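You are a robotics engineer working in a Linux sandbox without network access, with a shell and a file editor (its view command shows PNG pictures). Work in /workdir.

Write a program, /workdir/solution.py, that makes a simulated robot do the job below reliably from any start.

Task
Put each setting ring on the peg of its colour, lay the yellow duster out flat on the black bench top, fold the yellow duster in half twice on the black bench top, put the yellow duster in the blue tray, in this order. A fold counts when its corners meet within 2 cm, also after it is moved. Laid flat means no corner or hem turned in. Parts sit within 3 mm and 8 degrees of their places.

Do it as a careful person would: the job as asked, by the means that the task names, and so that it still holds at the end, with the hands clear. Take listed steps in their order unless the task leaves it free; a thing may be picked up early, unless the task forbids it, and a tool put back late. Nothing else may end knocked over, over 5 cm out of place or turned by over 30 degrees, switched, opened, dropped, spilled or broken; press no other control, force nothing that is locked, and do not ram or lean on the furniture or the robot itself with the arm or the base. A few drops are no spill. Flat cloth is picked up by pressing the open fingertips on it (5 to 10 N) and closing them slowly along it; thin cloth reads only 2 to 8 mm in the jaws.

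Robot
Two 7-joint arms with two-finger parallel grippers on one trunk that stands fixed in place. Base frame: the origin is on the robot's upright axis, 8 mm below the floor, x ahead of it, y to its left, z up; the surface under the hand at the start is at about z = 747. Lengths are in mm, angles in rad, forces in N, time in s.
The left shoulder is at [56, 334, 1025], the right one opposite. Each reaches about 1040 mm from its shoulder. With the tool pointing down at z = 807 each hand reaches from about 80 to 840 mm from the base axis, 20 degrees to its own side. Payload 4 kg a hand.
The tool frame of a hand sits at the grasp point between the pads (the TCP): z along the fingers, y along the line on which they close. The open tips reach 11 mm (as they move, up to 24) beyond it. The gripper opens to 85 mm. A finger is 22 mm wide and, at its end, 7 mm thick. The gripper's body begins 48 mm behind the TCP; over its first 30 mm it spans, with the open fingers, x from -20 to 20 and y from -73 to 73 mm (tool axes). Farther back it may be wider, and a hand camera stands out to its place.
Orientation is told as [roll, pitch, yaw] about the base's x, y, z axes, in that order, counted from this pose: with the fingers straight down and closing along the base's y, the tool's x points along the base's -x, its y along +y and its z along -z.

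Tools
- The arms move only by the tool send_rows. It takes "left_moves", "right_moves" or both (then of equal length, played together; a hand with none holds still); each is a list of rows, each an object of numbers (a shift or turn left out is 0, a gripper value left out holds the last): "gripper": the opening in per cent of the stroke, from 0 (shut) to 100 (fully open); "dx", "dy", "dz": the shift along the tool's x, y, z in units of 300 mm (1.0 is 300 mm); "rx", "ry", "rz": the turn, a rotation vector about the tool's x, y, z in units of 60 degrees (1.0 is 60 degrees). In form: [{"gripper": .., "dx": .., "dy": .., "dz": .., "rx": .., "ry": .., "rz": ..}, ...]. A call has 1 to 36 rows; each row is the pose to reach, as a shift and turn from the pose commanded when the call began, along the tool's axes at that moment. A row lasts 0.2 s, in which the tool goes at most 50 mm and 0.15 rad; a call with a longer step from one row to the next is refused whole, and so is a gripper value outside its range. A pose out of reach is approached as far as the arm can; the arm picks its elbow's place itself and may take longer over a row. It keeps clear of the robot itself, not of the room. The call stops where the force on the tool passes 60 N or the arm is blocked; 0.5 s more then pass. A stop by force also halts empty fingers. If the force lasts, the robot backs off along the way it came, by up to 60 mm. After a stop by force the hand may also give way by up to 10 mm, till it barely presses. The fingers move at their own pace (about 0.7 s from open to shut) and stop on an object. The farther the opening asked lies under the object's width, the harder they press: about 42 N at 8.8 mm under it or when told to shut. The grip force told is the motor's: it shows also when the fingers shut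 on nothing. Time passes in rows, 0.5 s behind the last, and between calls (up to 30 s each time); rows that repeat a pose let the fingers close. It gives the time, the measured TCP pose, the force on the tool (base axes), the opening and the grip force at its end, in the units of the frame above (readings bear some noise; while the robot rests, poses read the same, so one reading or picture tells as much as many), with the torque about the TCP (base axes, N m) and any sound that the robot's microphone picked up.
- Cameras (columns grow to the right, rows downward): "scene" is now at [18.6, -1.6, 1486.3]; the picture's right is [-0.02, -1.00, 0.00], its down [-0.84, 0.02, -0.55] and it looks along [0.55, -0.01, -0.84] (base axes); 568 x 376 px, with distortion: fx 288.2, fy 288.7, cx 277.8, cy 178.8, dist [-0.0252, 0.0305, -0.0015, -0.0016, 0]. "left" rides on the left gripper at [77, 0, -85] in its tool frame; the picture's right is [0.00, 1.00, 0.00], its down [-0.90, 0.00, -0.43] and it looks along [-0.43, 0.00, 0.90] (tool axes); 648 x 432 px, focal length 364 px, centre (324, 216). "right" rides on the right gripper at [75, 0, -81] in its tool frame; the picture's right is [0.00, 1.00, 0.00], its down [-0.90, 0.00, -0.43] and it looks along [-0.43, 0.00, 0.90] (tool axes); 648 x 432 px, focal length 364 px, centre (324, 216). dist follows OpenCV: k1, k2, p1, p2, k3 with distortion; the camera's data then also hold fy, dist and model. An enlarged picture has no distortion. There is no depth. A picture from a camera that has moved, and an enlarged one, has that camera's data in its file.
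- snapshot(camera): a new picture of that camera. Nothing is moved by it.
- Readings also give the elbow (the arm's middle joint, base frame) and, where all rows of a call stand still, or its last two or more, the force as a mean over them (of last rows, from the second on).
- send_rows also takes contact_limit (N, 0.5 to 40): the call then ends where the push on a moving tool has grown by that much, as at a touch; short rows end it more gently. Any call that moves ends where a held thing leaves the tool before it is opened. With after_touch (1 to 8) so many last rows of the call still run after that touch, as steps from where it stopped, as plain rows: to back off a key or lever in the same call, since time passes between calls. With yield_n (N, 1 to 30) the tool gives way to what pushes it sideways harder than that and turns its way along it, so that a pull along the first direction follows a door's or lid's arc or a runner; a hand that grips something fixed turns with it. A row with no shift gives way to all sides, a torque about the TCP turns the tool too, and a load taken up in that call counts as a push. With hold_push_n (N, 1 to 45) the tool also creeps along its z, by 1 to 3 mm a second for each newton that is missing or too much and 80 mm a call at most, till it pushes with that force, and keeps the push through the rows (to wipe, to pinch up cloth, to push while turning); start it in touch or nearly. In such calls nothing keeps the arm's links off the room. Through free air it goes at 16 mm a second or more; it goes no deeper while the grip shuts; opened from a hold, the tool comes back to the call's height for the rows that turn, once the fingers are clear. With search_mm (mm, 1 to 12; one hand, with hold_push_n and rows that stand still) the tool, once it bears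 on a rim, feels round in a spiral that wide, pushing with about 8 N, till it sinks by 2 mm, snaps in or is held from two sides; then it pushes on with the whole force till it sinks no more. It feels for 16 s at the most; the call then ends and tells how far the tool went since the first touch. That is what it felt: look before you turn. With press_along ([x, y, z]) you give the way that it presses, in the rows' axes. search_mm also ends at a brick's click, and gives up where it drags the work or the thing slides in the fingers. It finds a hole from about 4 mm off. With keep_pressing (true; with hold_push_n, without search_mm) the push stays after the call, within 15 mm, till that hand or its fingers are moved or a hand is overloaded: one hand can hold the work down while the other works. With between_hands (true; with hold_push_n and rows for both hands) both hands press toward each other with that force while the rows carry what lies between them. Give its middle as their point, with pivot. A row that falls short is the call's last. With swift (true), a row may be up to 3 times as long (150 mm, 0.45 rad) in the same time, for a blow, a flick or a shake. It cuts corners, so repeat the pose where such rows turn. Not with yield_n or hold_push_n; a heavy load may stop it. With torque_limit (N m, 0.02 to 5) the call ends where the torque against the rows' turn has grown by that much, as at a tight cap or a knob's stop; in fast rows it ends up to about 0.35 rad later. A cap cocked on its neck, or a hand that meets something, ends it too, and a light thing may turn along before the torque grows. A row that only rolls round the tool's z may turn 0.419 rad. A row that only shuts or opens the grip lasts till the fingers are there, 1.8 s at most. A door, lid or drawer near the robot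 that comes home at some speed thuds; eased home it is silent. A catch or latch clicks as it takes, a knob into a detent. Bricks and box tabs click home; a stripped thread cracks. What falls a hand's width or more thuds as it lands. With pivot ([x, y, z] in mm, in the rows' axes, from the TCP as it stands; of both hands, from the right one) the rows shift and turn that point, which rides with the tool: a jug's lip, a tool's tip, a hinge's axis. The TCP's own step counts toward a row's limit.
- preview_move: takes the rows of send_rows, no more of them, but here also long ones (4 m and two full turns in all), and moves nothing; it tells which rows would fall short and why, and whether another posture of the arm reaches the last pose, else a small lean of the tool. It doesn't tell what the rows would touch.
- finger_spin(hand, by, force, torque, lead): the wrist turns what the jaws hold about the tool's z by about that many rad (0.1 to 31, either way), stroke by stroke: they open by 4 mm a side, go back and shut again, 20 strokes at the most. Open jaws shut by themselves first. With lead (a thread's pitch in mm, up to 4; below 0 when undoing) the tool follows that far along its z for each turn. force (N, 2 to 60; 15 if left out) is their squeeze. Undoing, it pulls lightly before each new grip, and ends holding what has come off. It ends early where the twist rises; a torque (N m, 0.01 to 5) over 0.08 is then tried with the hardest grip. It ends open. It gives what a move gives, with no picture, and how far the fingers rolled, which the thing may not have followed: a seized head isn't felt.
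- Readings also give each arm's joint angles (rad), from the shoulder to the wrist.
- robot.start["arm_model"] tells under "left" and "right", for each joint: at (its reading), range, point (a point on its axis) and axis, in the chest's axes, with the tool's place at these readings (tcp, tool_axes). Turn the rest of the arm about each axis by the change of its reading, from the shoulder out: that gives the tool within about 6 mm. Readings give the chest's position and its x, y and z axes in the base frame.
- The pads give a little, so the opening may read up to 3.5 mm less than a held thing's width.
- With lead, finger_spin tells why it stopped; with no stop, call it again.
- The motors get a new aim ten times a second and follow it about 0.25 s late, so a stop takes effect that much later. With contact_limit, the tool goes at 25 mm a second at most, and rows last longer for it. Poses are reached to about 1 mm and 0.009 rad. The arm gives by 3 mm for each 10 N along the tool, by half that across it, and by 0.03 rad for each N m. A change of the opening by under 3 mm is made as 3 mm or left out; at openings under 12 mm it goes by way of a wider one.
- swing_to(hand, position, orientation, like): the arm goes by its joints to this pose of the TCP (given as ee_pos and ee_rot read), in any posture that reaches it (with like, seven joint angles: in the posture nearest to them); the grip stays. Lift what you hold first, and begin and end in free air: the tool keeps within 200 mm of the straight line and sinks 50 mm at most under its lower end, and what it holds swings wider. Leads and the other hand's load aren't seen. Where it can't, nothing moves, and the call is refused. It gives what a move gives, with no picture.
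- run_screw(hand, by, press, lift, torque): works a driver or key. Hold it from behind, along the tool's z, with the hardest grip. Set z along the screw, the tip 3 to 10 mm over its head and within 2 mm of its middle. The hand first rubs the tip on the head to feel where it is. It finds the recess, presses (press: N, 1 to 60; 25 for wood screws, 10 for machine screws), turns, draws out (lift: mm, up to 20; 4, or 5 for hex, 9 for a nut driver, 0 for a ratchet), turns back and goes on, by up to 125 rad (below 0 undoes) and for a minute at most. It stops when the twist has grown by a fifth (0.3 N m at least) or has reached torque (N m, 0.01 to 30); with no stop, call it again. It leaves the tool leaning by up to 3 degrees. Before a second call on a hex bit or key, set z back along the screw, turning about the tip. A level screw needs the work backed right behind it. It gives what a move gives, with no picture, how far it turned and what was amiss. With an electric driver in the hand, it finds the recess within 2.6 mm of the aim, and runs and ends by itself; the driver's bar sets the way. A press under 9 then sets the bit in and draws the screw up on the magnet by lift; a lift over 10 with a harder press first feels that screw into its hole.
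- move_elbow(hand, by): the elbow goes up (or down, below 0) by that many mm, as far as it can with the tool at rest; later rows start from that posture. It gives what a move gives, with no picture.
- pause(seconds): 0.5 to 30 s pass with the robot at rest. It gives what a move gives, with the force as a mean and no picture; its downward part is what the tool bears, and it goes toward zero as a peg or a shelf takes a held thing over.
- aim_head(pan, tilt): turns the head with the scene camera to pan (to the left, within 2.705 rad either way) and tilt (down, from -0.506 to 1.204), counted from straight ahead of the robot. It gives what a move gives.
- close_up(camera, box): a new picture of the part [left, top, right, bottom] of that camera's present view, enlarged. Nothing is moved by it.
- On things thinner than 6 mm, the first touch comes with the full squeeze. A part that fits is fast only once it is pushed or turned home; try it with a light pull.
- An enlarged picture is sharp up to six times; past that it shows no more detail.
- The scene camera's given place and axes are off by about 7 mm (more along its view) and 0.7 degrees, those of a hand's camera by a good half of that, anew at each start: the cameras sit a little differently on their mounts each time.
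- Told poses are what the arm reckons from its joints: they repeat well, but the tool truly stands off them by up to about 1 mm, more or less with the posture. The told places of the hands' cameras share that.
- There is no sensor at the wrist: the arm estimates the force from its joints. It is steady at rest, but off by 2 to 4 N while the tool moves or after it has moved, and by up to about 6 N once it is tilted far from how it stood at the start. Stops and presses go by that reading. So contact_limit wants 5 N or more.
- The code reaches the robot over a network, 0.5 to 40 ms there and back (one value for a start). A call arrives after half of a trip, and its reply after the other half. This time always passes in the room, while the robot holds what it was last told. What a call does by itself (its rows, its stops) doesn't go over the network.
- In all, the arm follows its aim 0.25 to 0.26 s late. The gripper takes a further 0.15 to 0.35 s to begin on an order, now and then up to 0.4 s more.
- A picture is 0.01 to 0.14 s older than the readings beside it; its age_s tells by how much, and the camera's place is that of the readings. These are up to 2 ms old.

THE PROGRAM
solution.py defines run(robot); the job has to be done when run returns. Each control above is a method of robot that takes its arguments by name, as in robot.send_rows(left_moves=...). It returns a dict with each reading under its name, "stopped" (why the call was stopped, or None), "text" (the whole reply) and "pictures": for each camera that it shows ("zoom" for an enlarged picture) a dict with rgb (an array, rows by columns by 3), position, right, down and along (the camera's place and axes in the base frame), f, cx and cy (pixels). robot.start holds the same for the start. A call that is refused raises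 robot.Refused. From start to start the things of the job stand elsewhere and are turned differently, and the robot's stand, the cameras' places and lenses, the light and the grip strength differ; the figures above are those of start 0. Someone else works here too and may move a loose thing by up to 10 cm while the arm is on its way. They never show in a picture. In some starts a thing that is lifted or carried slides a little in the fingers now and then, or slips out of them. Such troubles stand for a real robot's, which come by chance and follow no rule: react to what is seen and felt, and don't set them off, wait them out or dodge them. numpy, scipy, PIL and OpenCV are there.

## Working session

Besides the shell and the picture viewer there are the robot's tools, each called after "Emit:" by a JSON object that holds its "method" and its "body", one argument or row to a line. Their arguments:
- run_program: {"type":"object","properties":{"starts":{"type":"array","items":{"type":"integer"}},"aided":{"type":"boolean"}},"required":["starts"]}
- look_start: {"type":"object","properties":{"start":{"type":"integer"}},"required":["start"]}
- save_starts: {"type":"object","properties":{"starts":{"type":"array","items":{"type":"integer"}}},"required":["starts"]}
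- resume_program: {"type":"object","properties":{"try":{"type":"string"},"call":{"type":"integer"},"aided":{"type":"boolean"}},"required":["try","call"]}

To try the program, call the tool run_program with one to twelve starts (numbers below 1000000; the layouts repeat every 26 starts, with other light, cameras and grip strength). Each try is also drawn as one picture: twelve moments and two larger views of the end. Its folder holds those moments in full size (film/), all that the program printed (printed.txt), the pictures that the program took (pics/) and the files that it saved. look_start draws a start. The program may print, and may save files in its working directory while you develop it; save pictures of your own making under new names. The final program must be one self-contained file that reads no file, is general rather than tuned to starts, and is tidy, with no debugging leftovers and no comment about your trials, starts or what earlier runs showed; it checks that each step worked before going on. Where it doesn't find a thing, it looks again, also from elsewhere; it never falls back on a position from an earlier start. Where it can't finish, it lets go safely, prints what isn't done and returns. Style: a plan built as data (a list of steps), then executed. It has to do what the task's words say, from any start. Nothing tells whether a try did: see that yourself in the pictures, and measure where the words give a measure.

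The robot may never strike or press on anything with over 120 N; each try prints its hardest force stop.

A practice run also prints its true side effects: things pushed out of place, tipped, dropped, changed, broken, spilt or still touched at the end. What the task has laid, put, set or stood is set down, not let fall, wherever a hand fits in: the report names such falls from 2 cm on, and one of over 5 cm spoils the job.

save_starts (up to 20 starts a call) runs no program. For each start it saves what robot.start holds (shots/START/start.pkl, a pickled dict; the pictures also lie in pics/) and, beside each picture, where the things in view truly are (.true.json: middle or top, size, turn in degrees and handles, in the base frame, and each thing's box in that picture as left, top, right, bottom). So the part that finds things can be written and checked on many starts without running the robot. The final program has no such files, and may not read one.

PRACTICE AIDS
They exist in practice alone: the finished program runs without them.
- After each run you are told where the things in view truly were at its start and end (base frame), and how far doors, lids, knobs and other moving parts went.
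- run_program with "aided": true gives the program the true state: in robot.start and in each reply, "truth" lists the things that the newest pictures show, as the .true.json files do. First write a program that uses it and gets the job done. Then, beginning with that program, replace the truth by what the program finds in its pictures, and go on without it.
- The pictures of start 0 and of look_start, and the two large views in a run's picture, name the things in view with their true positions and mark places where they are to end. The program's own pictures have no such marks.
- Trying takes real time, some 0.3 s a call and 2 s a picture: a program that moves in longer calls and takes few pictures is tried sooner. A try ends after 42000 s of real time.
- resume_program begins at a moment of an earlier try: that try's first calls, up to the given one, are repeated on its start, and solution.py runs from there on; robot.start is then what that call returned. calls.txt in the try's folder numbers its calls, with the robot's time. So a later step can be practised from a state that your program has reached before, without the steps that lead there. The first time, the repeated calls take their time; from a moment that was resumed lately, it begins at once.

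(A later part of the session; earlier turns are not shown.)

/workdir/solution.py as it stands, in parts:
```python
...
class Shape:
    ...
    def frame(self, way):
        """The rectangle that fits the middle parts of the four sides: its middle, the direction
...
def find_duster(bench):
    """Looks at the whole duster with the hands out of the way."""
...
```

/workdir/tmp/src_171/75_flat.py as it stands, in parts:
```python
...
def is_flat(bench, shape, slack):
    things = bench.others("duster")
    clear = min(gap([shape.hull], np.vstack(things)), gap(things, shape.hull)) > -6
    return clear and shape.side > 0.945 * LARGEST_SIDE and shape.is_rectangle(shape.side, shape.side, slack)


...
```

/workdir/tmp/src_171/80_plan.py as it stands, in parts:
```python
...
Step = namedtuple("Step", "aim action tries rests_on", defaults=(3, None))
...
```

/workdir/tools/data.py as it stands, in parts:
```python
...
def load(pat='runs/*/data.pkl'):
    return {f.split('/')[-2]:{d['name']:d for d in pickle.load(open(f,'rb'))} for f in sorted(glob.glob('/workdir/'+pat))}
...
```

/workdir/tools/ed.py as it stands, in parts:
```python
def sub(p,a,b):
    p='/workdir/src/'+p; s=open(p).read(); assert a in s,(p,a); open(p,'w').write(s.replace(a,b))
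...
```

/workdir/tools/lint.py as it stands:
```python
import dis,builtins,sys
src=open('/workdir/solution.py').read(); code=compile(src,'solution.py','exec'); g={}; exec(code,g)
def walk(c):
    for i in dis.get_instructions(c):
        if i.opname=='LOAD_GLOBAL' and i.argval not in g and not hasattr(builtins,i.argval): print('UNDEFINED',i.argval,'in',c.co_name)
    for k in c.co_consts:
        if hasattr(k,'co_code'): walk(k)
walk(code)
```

View /workdir/tmp/a.png

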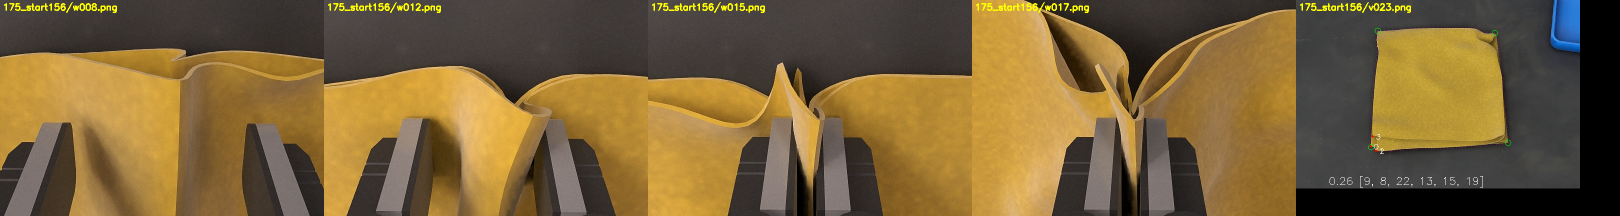

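```bash
cd /workdir; ls src tools; cat src/80_plan.py; cat tools/final.sh; cat tools/full.sh
```

```text
src:
10_head.py
20_arms.py
30_views.py
40_finding.py
50_bench.py
60_rings.py
70_cloth.py
75_flat.py
78_fold.py
80_plan.py
base0.py
dev.py

tools:
aim2.py
all.py
bias.py
corners.py
data.py
ears.py
ed.py
exp.sh
f1.py
f2c.py
f2i.py
f2m.py
f2w.py
fe.sh
final.sh
flat.py
folds.py
full.sh
inner.py
kinks.py
lag.py
last.sh
lay.py
layouts.py
lint.py
log.sh
meet.py
mont.py
mres.py
pats.py
pe.sh
pic.py
pick.py
res.sh
seq.py
shift.py
shp.py
stray.py
tips.py
trc.py
ws.py


# ---------------------------------------------------------------------------------------------
# The plan
# ---------------------------------------------------------------------------------------------

Step = namedtuple("Step", "aim action tries rests_on", defaults=(3, None))

LAY_FLAT = Step("lay the duster out flat", lay_flat, 10)
STEPS = [
    Step("move the hands out of the way", get_ready),
    Step("measure the bench's height", feel_bench),
    Step("find the pegs", find_stand),
    Step("find the duster", find_duster),
    Step("find the tray", find_tray),
    Step("find the rings", find_rings),
    *(Step(f"put the {colour} ring on its peg", partial(put_ring, colour=colour), 7) for colour in COLOURS),
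    Step("fit the head's camera to the hand's", calibrate_head),
    LAY_FLAT,
    Step("fold the duster in half", fold_once, 6, LAY_FLAT),
    Step("fold the duster in half again", fold_again, 8, LAY_FLAT),
    Step("put the duster in the tray", put_in_tray, 6, LAY_FLAT),
    Step("see that the rings are still on their pegs", check_rings),
]


def let_go_safely(bench):
    """Sets down what the hands hold, opens them a little and takes them out of the way."""
    arms = bench.arms
    for _ in range(3):
        if bench.put_back:
            with contextlib.suppress(Setback):
                bench.put_back()
    bench.put_back = None
    for hand in filter(arms.holds, HANDS):
        with contextlib.suppress(Setback):
            arms.rise([hand], bench.level(5) - arms.position(hand)[2], step=5, contact_limit=8)
        arms.grip([hand], arms.width(hand) + 25)
    with contextlib.suppress(Setback):
        bench.rest()


def execute(bench, steps):
    """Takes the steps in order; repeats one that fails, after the one it rests on if need be."""
    at, failures = 0, Counter()
    while at < len(steps):
        step = steps[at]
        try:
            DBG('STEP', step.aim, bench)
            step.action(bench)
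            at, failures[step.aim] = at + 1, 0
        except (Setback, ValueError, IndexError, cv2.error) as trouble:
            DBG('SETBACK', trouble)
            print(f"Could not {step.aim} this time: {trouble}")
            let_go_safely(bench)
            failures[step.aim] += 1
            if isinstance(trouble, Spoilt) and step.rests_on:
                at = steps.index(step.rests_on)
            if failures[step.aim] >= step.tries:
                print("Not done: " + "; ".join(step.aim for step in steps[at:]))
                return
    print("All steps are done.")


def run(robot):
    execute(Bench(robot), STEPS)
#!/bin/bash
cd /workdir; python3 - <<'Y'
import glob,re
parts=[''.join(l for l in open(f) if not re.match(r'\s*(DBG|SHOW)\(',l)).strip('\n') for f in sorted(glob.glob('src/[0-8]*.py'))]
open('solution.py','w').write('\n\n\n'.join(parts)+'\n')
Y
python3 tools/lint.py; grep -n 'DBG\|SHOW' solution.py; wc solution.py
#!/bin/bash
/workdir/tools/exp.sh <<'X'
def run(robot):
    r=Dev(robot,False); b=Bench(r); execute(b,STEPS)
    if r.T: print(spread(r))
X
```

```bash
cd /workdir; cat src/75_flat.py; cat src/50_bench.py
```

```text
# ---------------------------------------------------------------------------------------------
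# Laying the duster flat
# ---------------------------------------------------------------------------------------------

HANGING = Station(np.array([520.0, 0.0]), LARGEST_SIDE + 20, 0.0, 0.0)
ANY_TURN = (0.0, 0.4, -0.4, 0.8, -0.8, 1.2, -1.2)
FAR_PATS = 0.0, [(54, 14), (40, 36), (40, 14), (26, 14), (11, 12)]
NEAR_PATS = np.pi, [(40, 14), (26, 36), (26, 14), (11, 58), (11, 36), (11, 12)]
SKIM = (0, 2), (0, 2), (42, 2), (42, -2), (42, -2), (42, 20)
EAR = 24.0


def is_flat(bench, shape, slack):
    things = bench.others("duster")
    clear = min(gap([shape.hull], np.vstack(things)), gap(things, shape.hull)) > -6
    return clear and shape.side > 0.945 * LARGEST_SIDE and shape.is_rectangle(shape.side, shape.side, slack)


def is_heap(shape):
    return shape.side < 0.7 * LARGEST_SIDE


def front_of_heap(shape):
    """The left and right ends of the pleated edge that a heap turns to the robot."""
    grid, right = shape.plan.grid, shape.outermost(unit([-1, -0.6]))
    spacing = np.linalg.norm(shape.outline - right, axis=1)
    left = shape.outermost(unit([-1, 0.25]), (spacing > min(80, 0.8 * spacing.max())) & (spacing < 180))
    out, across = left_of(unit(left - right)), unit(left - right)
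    whole = shape.plan.shaped(shape.mask, cv2.MORPH_CLOSE, 10)
    parts = shape.plan.patches(whole & ((grid - right) @ out > -40), 0)
    edge = grid[np.any([part for part in parts if ((grid[part] - left) @ across).min() < 5], axis=0)]
    return edge[(edge @ (out + across)).argmax()], right


def spots_behind(shape, first, second, back, inset):
    """Where a line that runs `back` mm behind two points of the outline enters and leaves the
    cloth, each moved in by `inset`."""
    along = unit(second - first)
    reach = np.arange(-12, dist(first, second) + 12)
    inward = unit(shape.plan.grid[shape.mask].mean(axis=0) - (first + second) / 2)
    line = first + back * inward + reach[:, None] * along
    on_cloth = line[shape.plan.sample(np.float32(shape.mask), line[None])[0] > 0.5]
    return [(on_cloth[0] + inset * along, heading(along)), (on_cloth[-1] - inset * along, heading(along))]


def hem_merit(shape, facing):
    """How much the side that faces that way looks like a hem between two free corners: its
    length, less something for blunt ends."""
    a, b = shape.facing(facing)[:2]
    DBG('  hem', np.degrees(facing), dist(a, b), shape.bluntness(a), shape.bluntness(b), shape.waviness(a, b))
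    return dist(a, b) - sum(6 * max(shape.bluntness(end) - 14, 0) for end in (a, b))


def fetch(bench, shape):
    """Drags the duster with one hand to where there is room for both."""
    middle, plan = free_middle(bench), shape.plan
    inner = plan.grid[::8, ::8][plan.shaped(shape.mask, cv2.MORPH_ERODE, 50)[::8, ::8]]
    xy = max(inner, key=lambda xy: 10 * min(finger_room(bench, xy), 45) - dist(xy, middle))
    way = heading(middle - shape.middle)
    carry = take_up(bench, choose_grips(bench, [(xy, way + np.pi / 2)], turns=ANY_TURN), way, 44)
    goal = Station(carry.start + middle - shape.middle, 20, way, 0)
    carry.through(Station(carry.start, 90, way, 0), goal._replace(height=90), goal)
    carry.let_go(goal)


def hang_up(bench, grips):
    """Lifts the duster in front of the robot, with the cloth between the hands drawn out."""
    way = heading(left_of(tip_of(grips["right"]) - tip_of(grips["left"])))
    carry = take_up(bench, grips, way, 38)
    carry.splay = 0.7
    carry.through(Station(carry.start, 70, way, 0), step=20)
    carry.through(Station((carry.start + HANGING.xy) / 2, 280, way / 2, 0), HANGING)
    carry.stretch(HANGING, LARGEST_SIDE - 40)
    SHOW(bench.eyes.close("scene", HANGING.xy, bench.z + 280, 250))
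    return carry


def open_out(bench, carry):
    """Draws the hanging duster onto the bench over its front edge, till the two corners that come
    last lie free."""
    stations_for = partial(runway, bench, LARGEST_SIDE, LARGEST_SIDE / 2 - 50, 0)
    stations = choose_runway(carry, LARGEST_SIDE - 40, LARGEST_SIDE - 30, stations_for,
                             heading(bench.front[1]), 0.3)
    trailing = stations[-1].way + np.pi
    for carry.toe, enough in ((0.0, 280), (-0.5, 240), (-0.2, 0)):
        carry.through(HANGING, *stations)
        if hem_merit(look_at_duster(bench, stations[-1].xy + 130 * toward(trailing), 250), trailing) > enough:
            break
    carry.let_go(stations[-1])


def lay_out(bench):
    """Lays the duster, which hangs by one hem, down toward the robot."""
    outward = heading(-bench.front[1])
    carry = Carry(bench, HANDS, outward)
    stations_for = partial(runway, bench, LARGEST_SIDE - 24, LARGEST_SIDE / 2 - 34, -0.3)
    stations = choose_runway(carry, LARGEST_SIDE - 8, LARGEST_SIDE - 8, stations_for, outward, 0.3)
    down = stations[-1]._replace(height=4, lean=0)
    carry.through(*stations, down)
    carry.let_go(down, 44)


def pat_hem(bench, shape, facing, places):
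    """Pats out the kinks that pinches have left near the two corners of a side. The places are
    given by how far they lie behind that side and in from its ends."""
    arms, ends = bench.arms, shape.facing(facing)[:2]
    inward = left_of(unit(ends[1] - ends[0]))
    grips = choose_grips(bench, spots_behind(shape, *ends, *places[0]), turns=(0.0, 0.4, -0.4))
    if not grips:
        return
    touch_down(bench, grips, 0)
    down = {hand: arms.pose(hand) for hand in HANDS}
    arms.rise(HANDS, 18)
    for back, inset in np.diff(places, axis=0):
        for hand, p in down.items():
            to_middle = left_of(inward) * np.sign((ends.mean(axis=0) - p[:2]) @ left_of(inward))
            down[hand] = shifted(p, back * inward + inset * to_middle)
            arms.raise_elbow(hand)
        arms.follow({h: [shifted(p, dz=up) for up in (18, 8, 0, 0, 16, 18)] for h, p in down.items()})


def open_ears(bench, shape, corners):
    """Skims outward over those of the corners whose tip is bent in. Returns the outline afterwards."""
    arms, skimmed = bench.arms, False
    for xy in corners:
        out = unit(xy - shape.middle)
        rim = shape.outline[(shape.outline - shape.outermost(out)) @ out > -7].mean(axis=0)
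        grips = shape.bluntness(xy) > EAR and choose_grips(bench, [(rim - 32 * out, heading(left_of(out)))])
        if grips:
            DBG('  ear', xy, shape.bluntness(xy))
            touch_down(bench, grips, 0)
            down, skimmed = {hand: arms.pose(hand) for hand in grips}, True
            arms.rise(grips, 8)
            arms.follow({h: [shifted(p, reach * out, up) for reach, up in SKIM]
                         for h, p in down.items()}, step=6)
            bench.rest()
    return find_duster(bench) if skimmed else shape


def pat_corners(bench, shape):
    """Pats all four corners flat, a second time if need be, and returns the outline afterwards."""
    shape = open_ears(bench, shape, shape.corners)
    for _ in range(2):
        for facing, places in (FAR_PATS, NEAR_PATS):
            with contextlib.suppress(Setback):
                pat_hem(bench, shape, facing, places)
            shape = find_duster(bench)
        shape = open_ears(bench, shape, shape.corners)
        if is_flat(bench, shape, 9):
            break
    return shape


def sides_to_take(shape, opened):
    """The pairs of points by which the duster might be lifted, the most promising first. After an
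    opening that is the side that came last."""
    if opened:
        return [shape.facing(np.pi)[:2]]
    if is_heap(shape):
        return [front_of_heap(shape)]
    facings = {np.pi: 25, np.pi / 2: 0, -np.pi / 2: 0}
    best_first = sorted(facings, key=lambda way: -hem_merit(shape, way) - facings[way])
    return [shape.facing(way)[:2] for way in best_first]


def lay_flat(bench):
    """Opens the duster out till two opposite hems have shown their whole length, and then lays
    it out. If they stay equally short, a third hem is turned in; the duster is then laid out as
    it is and taken from the side."""
    openings, span = 0, 0.0
    for attempt in range(12):
        shape = find_duster(bench)
        if not openings and is_flat(bench, shape, 23):
            shape = pat_corners(bench, shape)
            if is_flat(bench, shape, max(10.5, 7 + attempt)):
                bench.duster_side = max(shape.frame(0)[2:])
                return
        if openings and dist(*shape.facing(np.pi)[:2]) > LARGEST_SIDE - 35:
            shape = open_ears(bench, shape, shape.facing(np.pi)[:2])
        hem = hem_merit(shape, np.pi)
        whole = openings and min(span + 20, hem) > LARGEST_SIDE - 20 - 15 * min(openings, 6)
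        ready = whole or (openings > 1 and hem > 230 and abs(span + 26 - hem) < 15)
        back, inset = (14 if ready else 40 if openings else 33), 11 + 12 * bench.misses
        choices = (choose_grips(bench, spots_behind(shape, *ends, back, inset), turns=ANY_TURN)
                   for ends in sides_to_take(shape, openings))
        grips = next(filter(None, choices), None)
        if not grips:
            fetch(bench, shape)
            continue
        carry = hang_up(bench, grips)
        if ready:
            lay_out(bench)
        else:
            open_out(bench, carry)
        openings, span = 0 if ready else openings + 1, carry.span
    raise Setback("the duster does not lie flat yet")
# ---------------------------------------------------------------------------------------------
# The workplace
# ---------------------------------------------------------------------------------------------

REST = {"left": pose((330, 400), 1030, np.pi), "right": pose((330, -400), 1030, np.pi)}
REST_JOINTS = {"left": [-0.25, 0.15, 0, 1.9, 0, 1.1, 0], "right": [0.25, 0.15, 0, 1.9, 0, 1.1, 0]}
DISTRICTS = [(x, y) for y in (340, 0, -340) for x in (740, 440)]
CLEAR_HEIGHT = 115.0


class Bench:
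    """The robot at its bench, and what it has found out so far."""

    def __init__(self, robot):
        self.arms = Arms(robot)
        self.eyes = Eyes(robot, self.arms)
        self.z = USUAL_BENCH_HEIGHT
        self.overview = None
        self.front = None
        self.edges = []
        self.outlines = {}
        self.pegs = {}
        self.rings = {}
        self.radii = {}
        self.seated = set()
        self.landmarks = []
        self.ring_hand = None
        self.head = None
        self.duster_side = None
        self.crease = None
        self.misses = 0
        self.put_back = None

    def level(self, height):
        """The TCP's z at which the shut fingertips are that high over the bench."""
        return self.z + TIP + height

    def others(self, *names):
        return [outline for name, outline in self.outlines.items() if name not in names]

    def onto_bench(self, points):
        """How far the nearest of the points lies behind the front edge."""
        point, inward = self.front
        return float(((np.reshape(points, (-1, 2)) - point) @ inward).min())

    def room(self, *ignored):
        """A function that tells how far points are from things and from the bench's edges."""
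        free = np.ones((300, 300), np.uint8)
        for outline in self.others(*ignored):
            cv2.fillPoly(free, [np.int32(np.round(outline / 5 + [0, 150]))], 0)
        far = 5 * np.float32(ndimage.distance_transform_edt(free) - ndimage.distance_transform_edt(1 - free))

        def room_at(points, edges=True):
            room = read_off(far, points / 5 + [0, 150])
            inside = np.min([(points - point) @ inward for point, inward in self.edges], axis=0)
            return np.minimum(room, 18 + 0.6 * inside) if edges else room

        return room_at

    def aim(self, pan, tilt):
        if self.head != (pan, tilt):
            self.arms.call("aim_head", pan=pan, tilt=tilt)
            self.head = pan, tilt

    def go(self, targets, height=CLEAR_HEIGHT, **options):
        """Takes hands to poses by way of a height that clears what stands on the bench."""
        def raised(p):
            return shifted(p, dz=max(0.0, self.level(height) - p[2]))

        self.arms.follow({h: [raised(self.arms.pose(h)), raised(p), p]
                          for h, p in targets.items()}, **options)

    def rest(self):
        """Takes both hands out of the way, with the elbows up and the wrists unwound."""
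        away = {h: REST[h] for h in HANDS if dist(self.arms.position(h), REST[h][:3]) > 20}
        if away:
            try:
                self.go(away)
            except Setback:
                self.disentangle(away)
        for hand in HANDS:
            if np.abs(np.array(self.arms.state[hand + "_joint angles"])[[2, 4, 6]]).max() > 0.9:
                self.unwind(hand)

    def disentangle(self, targets):
        """Takes arms that are in each other's way back one by one, feeling their way at first."""
        for hand in sorted(targets, key=lambda h: self.arms.position(h)[1] * SHOULDER[h][1]):
            with contextlib.suppress(Setback):
                self.arms.move(hand, 0.7 * self.arms.pose(hand) + 0.3 * targets[hand], contact_limit=15)
            self.unwind(hand)

    def unwind(self, hand):
        self.arms.call("swing_to", hand=hand, position=REST[hand][:3].tolist(),
                       orientation=[0, 0, float(np.pi)], like=REST_JOINTS[hand])

    def look_down(self, hand, xy, distance, spin=0.0):
        """Points a hand's camera at a place, from as nearly the wanted side as the arm can."""
        seat, sight = self.eyes.seat(hand)
        choices = []
        for lean, turn in itertools.product(np.arange(-0.3, 0.8, 0.15), (0, -0.5, 0.5, -1.2, 1.2, 2.4)):
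            p = pose(xy, self.z, easy_yaw(hand, xy) + spin + turn,
                     lean * unit(SHOULDER[hand] - xy))
            p[:3] -= axes_of(p) @ (seat + distance * sight)
            p[2] = max(p[2], self.level(CLEAR_HEIGHT - 15))
            margin = min(ease(hand, p), self.arms.wall_room(p), 45)
            choices.append((margin - 8 * abs(lean - 0.2) - 8 * abs(turn), p))
        self.go({hand: max(choices, key=lambda c: c[0])[1]})
        return self.eyes.whole(hand)

    def search(self, near=None):
        """Pictures of the bench, part by part: by the head first, then by the hands."""
        districts = sorted(map(np.array, DISTRICTS), key=lambda d: 0 if near is None else dist(d, near))
        self.rest()
        for xy in districts:
            yield self.eyes.close("scene", xy, self.z, 240), xy
        for xy in districts:
            yield self.look_down(nearer_hand(xy), xy, 420), xy
            self.rest()

    def note_pegs(self, pegs):
        self.pegs = pegs
        ends = [pegs[COLOURS[0]], pegs[COLOURS[-1]]]
        along = unit(ends[1].xy - ends[0].xy)
        half = max(peg.radius for peg in pegs.values()) + 9
        self.outlines["stand"] = hull_of([end.xy + s * (end.radius + 6) * along + t * half * left_of(along)
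                                          for end, s in zip(ends, (-1, 1)) for t in (-1, 1)])


def get_ready(bench):
    for hand in HANDS:
        bench.unwind(hand)
    bench.aim(*HEAD_AIM)
    bench.overview = bench.eyes.whole("scene")
    calibrate_head(bench)


def feel_bench(bench):
    """Measures the bench's height by touching it, with each hand, where it is bare."""
    plan = Plan(bench.eyes.whole("scene"), (550, 0), 450, bench.z, 0.5)
    shade = plan.value / np.median(plan.value)
    bare = (plan.saturation < 0.3) & (shade < 1.5) & (shade > 0.6)
    room = ndimage.distance_transform_edt(bare).astype(np.float32) / plan.scale
    arms, heights = bench.arms, []
    for hand in HANDS:
        side = np.sign(SHOULDER[hand][1])
        spots = np.array([[(x, side * y) for x in range(400, 600, 25) for y in range(0, 350, 25)
                           if bench.onto_bench((x, y)) > 80]], float)
        xy = spots[0, plan.sample(room, spots).argmax()]
        over = pose(xy, bench.level(35), easy_yaw(hand, xy))
        bench.go({hand: over}, opening=0)
        if not arms.move(hand, shifted(over, dz=-80), step=4, contact_limit=6):
            raise Setback("the bench was not felt")
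        arms.grip([hand], *[0] * 5, hold_push_n=6)
        heights.append(arms.position(hand)[2] - TIP)
        bench.rest()
    bench.z = np.mean(heights) if np.ptp(heights) < 3 else min(heights)


def find_stand(bench):
    """Finds the pegs and measures them from several sides, which calibrates the hand's camera."""
    z = bench.z + BLOCK_HEIGHT
    for view, xy in bench.search():
        discs = peg_discs(Plan(view, xy, 300, z))
        if len(discs) >= 2:
            break
    else:
        raise Setback("the peg stand was not found")
    middle = np.mean([disc.xy for disc in discs.values()], axis=0)
    bench.rest()
    from_head = Plan(bench.eyes.close("scene", middle, z, 170), middle, 190, z, 2)
    hand = bench.ring_hand = nearer_hand(middle)
    out, sightings, radii = unit(middle - SHOULDER[hand]), [], {}
    for spin, ahead, aside, distance in ((0, 0, 0, 290), (1.5, -50, 0, 240), (0, -20, 60, 240),
                                         (0, -20, -60, 240), (-1.5, -50, 0, 240)):
        view = bench.look_down(hand, middle + ahead * out + aside * left_of(out), distance, spin)
        discs = peg_discs(Plan(view, middle, 180, z, 2))
        sightings += [(view, COLOURS.index(c), view.pixels(d.xy, z)) for c, d in discs.items()]
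        radii.update({c: d.radius for c, d in discs.items()})
        if len(discs) == len(COLOURS):
            middle = np.mean([disc.xy for disc in discs.values()], axis=0)

    def misfit(pegs):
        return [view.ground(pixel, z) - pegs[2 * i:2 * i + 2] for view, i, pixel in sightings]

    if len(radii) < len(COLOURS) or len(sightings) < 12:
        raise Setback("the pegs were not seen well enough")
    pegs = bench.eyes.calibrate(hand, misfit, np.tile(middle, len(COLOURS)))
    if np.percentile(np.abs(misfit(pegs)), 90) > 1.5:
        raise Setback("the pictures of the pegs disagree")
    bench.note_pegs({c: Round(pegs[2 * i:2 * i + 2], radii[c], 1.0) for i, c in enumerate(COLOURS)})
    bench.landmarks = [(from_head.view, from_head.view.pixels(d.xy, z), bench.pegs[c].xy, z)
                       for c, d in peg_discs(from_head).items()]
    calibrate_head(bench)


def follow_stand(bench):
    """Looks down on the stand, and moves the pegs' places along with it if it has been moved."""
    hand, z = bench.ring_hand, bench.z + BLOCK_HEIGHT
    bench.arms.grip([hand], STROKE)
    for distance in (290, 450, 290):
        old = box_round(bench.outlines["stand"])
        middle, sides = old.mean(axis=0), length_and_width(old)
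        view = bench.look_down(hand, middle + 25 * unit(SHOULDER[hand] - middle), distance)
        for new in tops_of(Plan(view, middle, 260, z), "warm", BLOCK_HEIGHT, 4000):
            DBG('stand', np.linalg.norm(length_and_width(new), axis=1), np.linalg.norm(sides, axis=1), new.mean(axis=0) - middle)
            misfit = dist(np.linalg.norm(sides, axis=1) + 5, np.linalg.norm(length_and_width(new), axis=1))
            if misfit > 22:
                continue
            turn = wrap(2 * (heading(length_and_width(new)[0]) - heading(sides[0]))) / 2
            if dist(new.mean(axis=0), middle) < 4 + misfit / 2 and abs(turn) < 0.05:
                return view
            axes = np.array([toward(turn), left_of(toward(turn))])
            bench.note_pegs({colour: peg._replace(xy=new.mean(axis=0) + (peg.xy - middle) @ axes)
                             for colour, peg in bench.pegs.items()})
    return view


def calibrate_head(bench):
    """Fits the head's camera to the things that the hand's camera has measured as well."""
    def misfit(_):
        return [view.ground(pixel, z) - xy for view, pixel, xy, z in bench.landmarks]

    if bench.landmarks:
        bench.eyes.calibrate("scene", misfit)
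    plan = Plan(bench.overview, (500, 0), 850, bench.z, 0.6)
    bench.front = front_edge(plan)
    bench.edges = [bench.front, side_edge(plan, bench.front, 1), side_edge(plan, bench.front, -1)]
    point, inward = bench.edges[-1]
    bench.arms.wall = point - 30 * inward, inward


def find_tray(bench):
    z = bench.z + TRAY_HEIGHT
    for view, xy in bench.search(near=np.mean(bench.outlines.get("tray", [(600, -400)]), axis=0)):
        trays = tops_of(Plan(view, xy, 400, z, 0.6), "blue", TRAY_HEIGHT, 15000)
        for _ in range(2 if trays else 0):
            middle = trays[0].mean(axis=0)
            hand = nearer_hand(middle)
            bench.arms.grip([hand], 0)
            view = bench.look_down(hand, middle + 45 * unit(SHOULDER[hand] - middle), 480)
            trays = tops_of(Plan(view, middle, 320, z), "blue", TRAY_HEIGHT, 15000)
            if not trays:
                break
            if dist(trays[0].mean(axis=0), middle) < 35:
                bench.outlines["tray"] = trays[0]
                return
    raise Setback("the blue tray was not found")
```

```bash
cd /workdir; export PYTHONPATH=$PYTHONPATH:tools; python3 - <<'E'
from ed import *
sub('75_flat.py','''    for attempt in range(12):
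        shape = find_duster(bench)''','''    for _ in range(12):
        shape = find_duster(bench)''')
sub('75_flat.py','''            if is_flat(bench, shape, max(10.5, 7 + attempt)):
                bench.duster_side = max(shape.frame(0)[2:])
                return
''','''            if is_flat(bench, shape, min(10.5 + 2.5 * bench.pattings, 18)):
                bench.duster_side, bench.pattings = max(shape.frame(0)[2:]), 0
                return
            bench.pattings += 1
''')
sub('50_bench.py','''        self.misses = 0
''','''        self.misses = 0
        self.pattings = 0
''')
sub('80_plan.py','''LAY_FLAT = Step("lay the duster out flat", lay_flat, 10)''','''PATIENCE = 7200.0
LAY_FLAT = Step("lay the duster out flat", lay_flat, 16)''')
sub('80_plan.py','''            if failures[step.aim] >= step.tries:''','''            if failures[step.aim] >= step.tries or bench.arms.state["t"] > PATIENCE:''')
E
grep -n 'state\b' src/20_arms.py | head -20; tools/final.sh; awk 'length>110' solution.py; cat src/78_fold.py
```

```text
116:        self.state = robot.start
126:            self.state = getattr(self.robot, control)(**arguments)
129:        return self.state
132:        return np.array(self.state[hand + "_ee_pos"], float)
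135:        return Rotation.from_euler("xyz", self.state[hand + "_ee_rot"]).as_matrix() @ FINGERS_DOWN
138:        return self.state[hand + "_width"]
141:        return self.state[hand + "_finger_force"] > 8
151:        roll = self.state[hand + "_joint angles"][6]
166:        swing = self.state[hand + "_elbow"][1] - posture(hand, self.pose(hand))[1][1]
 1997 11200 93490 solution.py


# ---------------------------------------------------------------------------------------------
# Folding the duster and putting it away
# ---------------------------------------------------------------------------------------------

Pinch = namedtuple("Pinch", "inset span behind layers")

FIRST_FOLD = Pinch(inset=10, span=38, behind=3.5, layers=1)
SECOND_FOLD = Pinch(inset=31, span=68, behind=-1.0, layers=2)


def take_by_middle(bench, shape, ways, pinch):
    """Pinches the cloth on its middle line across the first of these headings that the arms can
    manage. Hems stand up a little, and so seem to lie farther off than they do."""
    for way in ways:
        middle, ahead, _, width = shape.frame(way)
        DBG('  frame', middle, ahead * 1000, _, width, bench.duster_side)
        middle = middle - [2.5, 0] - pinch.behind * ahead
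        aside = (width / 2 - pinch.inset) * left_of(ahead)
        spots = [(middle + side * aside, heading(aside)) for side in (1, -1)]
        grips = choose_grips(bench, spots, swing=ways[0] - way)
        if grips:
            return take_up(bench, grips, heading(ahead), pinch.span, pinch.layers)
    fetch(bench, shape)
    raise Spoilt("the duster had to be brought within reach")


def fold(bench, carry, length, width, laid_way, lean):
    """Lifts cloth by its middle line and lays it down, folded, behind that line, which then
    faces about the heading `laid_way`."""
    stations = choose_runway(carry, length, width,
                             partial(runway, bench, length, length / 2 - 22, lean), laid_way, 0.6)
    carry.through(Station(carry.start, 60, carry.way, 0), Station(carry.start, length + 10, carry.way, 0),
                  *stations)
    carry.let_go(stations[-1])
    bench.crease = carry.way


def corners_meet(shape, length, width, ways):
    """Whether the cloth has that size and the corners stacked toward these headings meet, with
    something to spare for what is still to be done with it."""
    apart_by = max(shape.overhang(length, width) + 2, *map(shape.corner_gap, ways))
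    DBG('  meet', shape.overhang(length, width), *map(shape.corner_gap, ways))
    return shape.is_rectangle(length, width, 26) and apart_by < CORNERS_MEET - 4


def fold_once(bench):
    side, shape = bench.duster_side, find_duster(bench)
    if not is_flat(bench, shape, 22):
        raise Spoilt("the duster no longer lies flat")
    carry = take_by_middle(bench, shape, (-np.pi / 2, 0.0), FIRST_FOLD)
    fold(bench, carry, side / 2, side, -np.pi / 2, 0.17)
    if not corners_meet(find_duster(bench), side, side / 2, bench.crease + np.pi * np.array([0.75, 1.25])):
        raise Spoilt("the corners of the first fold do not meet")


def pat_open_corner(bench, shape, way):
    """Pats down the stacked corners that point toward a heading, for the uppermost may curl."""
    spot = shape.outermost(toward(way)) - 17 * toward(way), way + np.pi / 2
    grips = choose_grips(bench, [spot], turns=ANY_TURN)
    with contextlib.suppress(Setback):
        touch_down(bench, grips, 0)
        bench.arms.rise(grips, 18)


def fold_again(bench):
    side, shape = bench.duster_side, find_duster(bench)
    if not shape.is_rectangle(side, side / 2, 28):
        raise Spoilt("the first fold has come apart")
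    carry = take_by_middle(bench, shape, [bench.crease + np.pi / 2], SECOND_FOLD)
    fold(bench, carry, side / 2, side / 2, heading(bench.front[1]), 0.5)
    pat_open_corner(bench, find_duster(bench), bench.crease + 0.75 * np.pi)
    if not corners_meet(find_duster(bench), side / 2, side / 2, [bench.crease + 0.75 * np.pi]):
        raise Spoilt("the corners of the second fold do not meet")


def take_by_closed_corner(bench, shape, hand):
    """Pinches the folded duster where both creases meet, for there a pull acts on all layers."""
    corner = shape.outermost(toward(bench.crease - np.pi / 4))
    way, back = heading(corner - shape.middle), 17 + 6 * min(bench.misses, 3)
    spot = corner - back * toward(way), way
    return take_up(bench, choose_grips(bench, [spot], [[hand]], (0.0, 0.3, -0.3)), way, 2 * back + 12, 4)


def way_into_tray(carry, shape):
    """The stretches by which the folded duster is slid to the tray and drawn in over a corner. It
    trails to the side from which it came, and the last station makes up for that."""
    tray = carry.bench.outlines["tray"]
    middle = tray.mean(axis=0)
    diagonal = max(tray - middle, key=lambda half: half @ (toward(carry.way) + unit(middle - carry.start)))
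    ahead, way = unit(diagonal), carry.way + wrap(heading(diagonal) - carry.way)
    rim = middle - diagonal + 12 * ahead
    slide = rim - min(60, (rim - carry.start) @ ahead - 10) * ahead - carry.start
    slant = wrap(heading(slide) - way)
    swerve = slant * min(np.linalg.norm(slide) / 300, 0.8)
    end = middle + (dist(carry.start, shape.middle) - 6) * ahead + 7 * slant * left_of(ahead)
    return [[Station(carry.start + 0.1 * slide, 10, carry.way, 0),
             Station(carry.start + 0.5 * slide, 10, way + swerve, 0)],
            [Station(carry.start + slide, 12, way + swerve / 2, 0),
             Station(rim - 25 * ahead, 48, way + swerve / 3, 0)],
            [Station(rim + 25 * ahead, 44, way + swerve / 5, 0),
             Station(end - 35 * ahead, 42, way, 0), Station(end, 35, way, 0)],
            [Station(end, 15, way, 0)]]


def way_within_tray(carry, shape):
    """The stretch by which a duster that lies over the tray's rim is drawn to the middle."""
    end = carry.start + carry.bench.outlines["tray"].mean(axis=0) - shape.middle
    return [[Station(xy, height, carry.way, 0) for xy, height in ((carry.start, 35), (end, 35), (end, 15))]]


def slide_into_tray(bench, shape):
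    tray = bench.outlines["tray"]
    carry = take_by_closed_corner(bench, shape, nearer_hand(tray.mean(axis=0)))
    stretches = (way_within_tray if gap([tray], carry.start) < 0 else way_into_tray)(carry, shape)
    for stations in stretches:
        check_unmoved(bench, "tray", "blue", TRAY_HEIGHT)
        carry.through(*stations, step=20)
        bench.crease = carry.way + np.pi / 4
    carry.let_go(stretches[-1][-1], 44)


def is_in_tray(bench, shape):
    top = [shape.plan.view.lifted(xy, shape.plan.z, bench.z + TRAY_HEIGHT / 2) for xy in shape.hull]
    DBG('  in tray', max(gap([bench.outlines["tray"]], xy) for xy in top))
    return max(gap([bench.outlines["tray"]], xy) for xy in top) < 2


def put_in_tray(bench):
    side = bench.duster_side / 2
    for moved in (False, True):
        find_tray(bench)
        shape = find_duster(bench)
        apart_by = shape.corner_gap(bench.crease + 0.75 * np.pi)
        DBG('  meet', apart_by)
        if not shape.is_rectangle(side, side, 28) or apart_by > CORNERS_MEET - 2:
            raise Spoilt("the folds have come apart")
        if is_in_tray(bench, shape):
            return
        if moved:
            raise Setback("the duster does not lie within the tray")
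        slide_into_tray(bench, shape)
```

```bash
cd /workdir; sed -n 108,135p src/20_arms.py; grep -n '\.call(' solution.py; python3 -c "
import pickle,glob
f=sorted(glob.glob('shots/*/start.pkl'))[0]
d=pickle.load(open(f,'rb')); print(list(d.keys()))"; cat src/dev.py | head -60
```

```text
    return max(choices, key=lambda choice: choice[0])


class Arms:
    """Moves the hands through poses given in the base frame."""

    def __init__(self, robot):
        self.robot = robot
        self.state = robot.start
        self.wall = np.array([0.0, -600.0]), np.array([0.0, 1.0])

    def wall_room(self, p):
        """How far a hand at this pose stays from the wall beside the bench."""
        point, inward = self.wall
        return ((hand_balls(p)[:, :2] - point) @ inward - HAND_BALLS[:, 3]).min()

    def call(self, control, **arguments):
        try:
            self.state = getattr(self.robot, control)(**arguments)
        except self.robot.Refused as refusal:
            raise Setback(f"{control} was refused: {refusal}")
        return self.state

    def position(self, hand):
        return np.array(self.state[hand + "_ee_pos"], float)

    def axes(self, hand):
        return Rotation.from_euler("xyz", self.state[hand + "_ee_rot"]).as_matrix() @ FINGERS_DOWN
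284:                self.call("move_elbow", hand=hand, by=250)
306:            stopped = self.call("send_rows", **moves, **options)["stopped"]
336:        return self.call("send_rows", **{h + "_moves": rows for h in hands}, **options)
697:            self.arms.call("aim_head", pan=pan, tilt=tilt)
728:        self.arms.call("swing_to", hand=hand, position=REST[hand][:3].tolist(),
1051:        arms.call("send_rows", **{hand + "_moves": [{}] * 5}, hold_push_n=8, **search)
['stopped', 'text', 't', 'left_ee_pos', 'left_ee_rot', 'left_contact_force', 'left_torque', 'left_width', 'left_finger_force', 'left_joint angles', 'left_elbow', 'right_ee_pos', 'right_ee_rot', 'right_contact_force', 'right_torque', 'right_width', 'right_finger_force', 'right_joint angles', 'right_elbow', 'chest position', 'chest axes', 'head pan, tilt', 'pictures', 'arm_model']

# ---- development harness (not part of the final program) ----
import time, pickle
A=np.array; rad=np.radians; DEV=None; MOST=760
np.set_printoptions(precision=1,suppress=True,linewidth=200)
class Dev:
    def __init__(s,robot,verbose=True):
        s._r=robot; s.Refused=robot.Refused; s.n=0; s.start=robot.start; s.T={}; s.v=verbose; s.log=open('log.txt','w'); s.cam=None; s.t0=time.time()
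        if 'left_ee_pos' not in s.start: s.start=s.pause(seconds=0.5)
        s.note(s.start); globals()['DEV']=s; s.shapes=[]
    def note(s,o):
        for x in o.get('truth',[]): s.T[x['name']]=x
    def say(s,*a):
        print(*a,file=s.log,flush=True)
        if s.v: print(*a)
    def __getattr__(s,name):
        def f(**k):
            t=time.time()
            try: o=getattr(s._r,name)(**k)
            except s._r.Refused as e:
                s.say('>> REFUSED',name,e); raise
            s.n+=1; s.note(o)
            if s.n>MOST: raise SystemExit('dev guard')
            if 'left_ee_pos' in o:
                ex=[l for l in o['text'].split('\n') if not l.startswith(('t:','left_','right_','chest','head pan','left joints','right joints'))]
                nr=len(k.get('left_moves',k.get('right_moves',[])))
                s.say('>>',s.n,name[:5],nr,f"{time.time()-t:.0f}s t{o['t']}",*[f"| {h[0]} {o[h+'_ee_pos']} y{np.degrees(o[h+'_ee_rot'][2]):.0f} F{o.get(h+'_mean force',o[h+'_contact_force'])} w{o[h+'_width']} e{o[h+'_elbow'][1]:.0f} j{o[h+'_joint angles'][6]:.1f}" for h in HANDS if h+'_moves' in k or k.get('hand')==h or name=='pause'],*[e[:160] for e in ex])
            else: print('>>',s.n,name,k if name!='preview_move' else '',file=s.log,flush=True)
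            return o
        return f
    def see(s,P=None,r=220,name='',cam='scene'):
        if P is None or s.cam is None or cam!='scene':
            o=s.snapshot(camera=cam); c=o['pictures'][cam]
            if cam=='scene': s.cam=c
        else: c=s.cam
        if P is not None:
            d=A(P,float)-c['position']; z=d@c['along']; u=c['cx']+c['f']*(d@c['right'])/z; v=c['cy']+c['f']*(d@c['down'])/z
            H,W=c['rgb'].shape[:2]; h=min(r*c['f']/z,H/2); w=min(h*1.5,W/2); u=np.clip(u,w,W-w); v=np.clip(v,h,H-h)
            o=s.close_up(camera=cam,box=[int(u-w),int(v-h),int(u+w),int(v+h)]); c=o['pictures']['zoom']
        cv2.imwrite(f'v{s.n:03d}_{name}.png',c['rgb'][:,:,::-1]); s.tell(name); return c
    def tell(s,name=''):
        d=s.T.get('yellow duster')
        if d: s.say('   duster',name,A(d['own_corners']).astype(int).tolist(),'open',d['lies_open'],'top',d['top_z'],{k:v for k,v in d.items() if k not in('name','centre','corners','own_corners','lies_open','top_z')} or '')
    @property
    def C(s): return A(s.T['yellow duster']['own_corners'])[:,:2]
    @property
    def z(s): return s.T['black bench top']['top'][2]
PARK={'left':pose((330,400),1030,np.pi),'right':pose((330,-400),1030,np.pi)}
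def home(a):
    for h in HANDS:
        a.call('swing_to',hand=h,position=list(PARK[h][:3]),orientation=[0,0,float(np.pi)],like=[-0.25,0.15,0,1.9,0,1.1,0])
def park(a): a.follow({h:[PARK[h]] for h in HANDS})
def DBG(*a):
    if a[0]=='STEP':
        if a[1].startswith(('lay','pat','fold','put the duster')): save_state(DEV,a[2])
        a=a[:2]
    if a[0]=='SETBACK':
        print('#',DEV.n,end=' ')
        if not isinstance(a[1],Setback): import traceback; print(traceback.format_exc()[-600:])
    np.set_printoptions(precision=1,suppress=True,linewidth=200,legacy='1.25')
```

```bash
cd /workdir; tools/final.sh; awk 'length>110' solution.py; grep -n 'pattings\|PATIENCE' solution.py; python3 -c "import solution"; rm -rf tmp/src_176; cp -r src tmp/src_176; cp solution.py tmp/final_b.py
```

```text
 1997 11200 93490 solution.py
666:        self.pattings = 0
1771:            if is_flat(bench, shape, min(10.5 + 2.5 * bench.pattings, 18)):
1772:                bench.duster_side, bench.pattings = max(shape.frame(0)[2:]), 0
1774:            bench.pattings += 1
1941:PATIENCE = 7200.0
1990:            if failures[step.aim] >= step.tries or bench.arms.state["t"] > PATIENCE:
```

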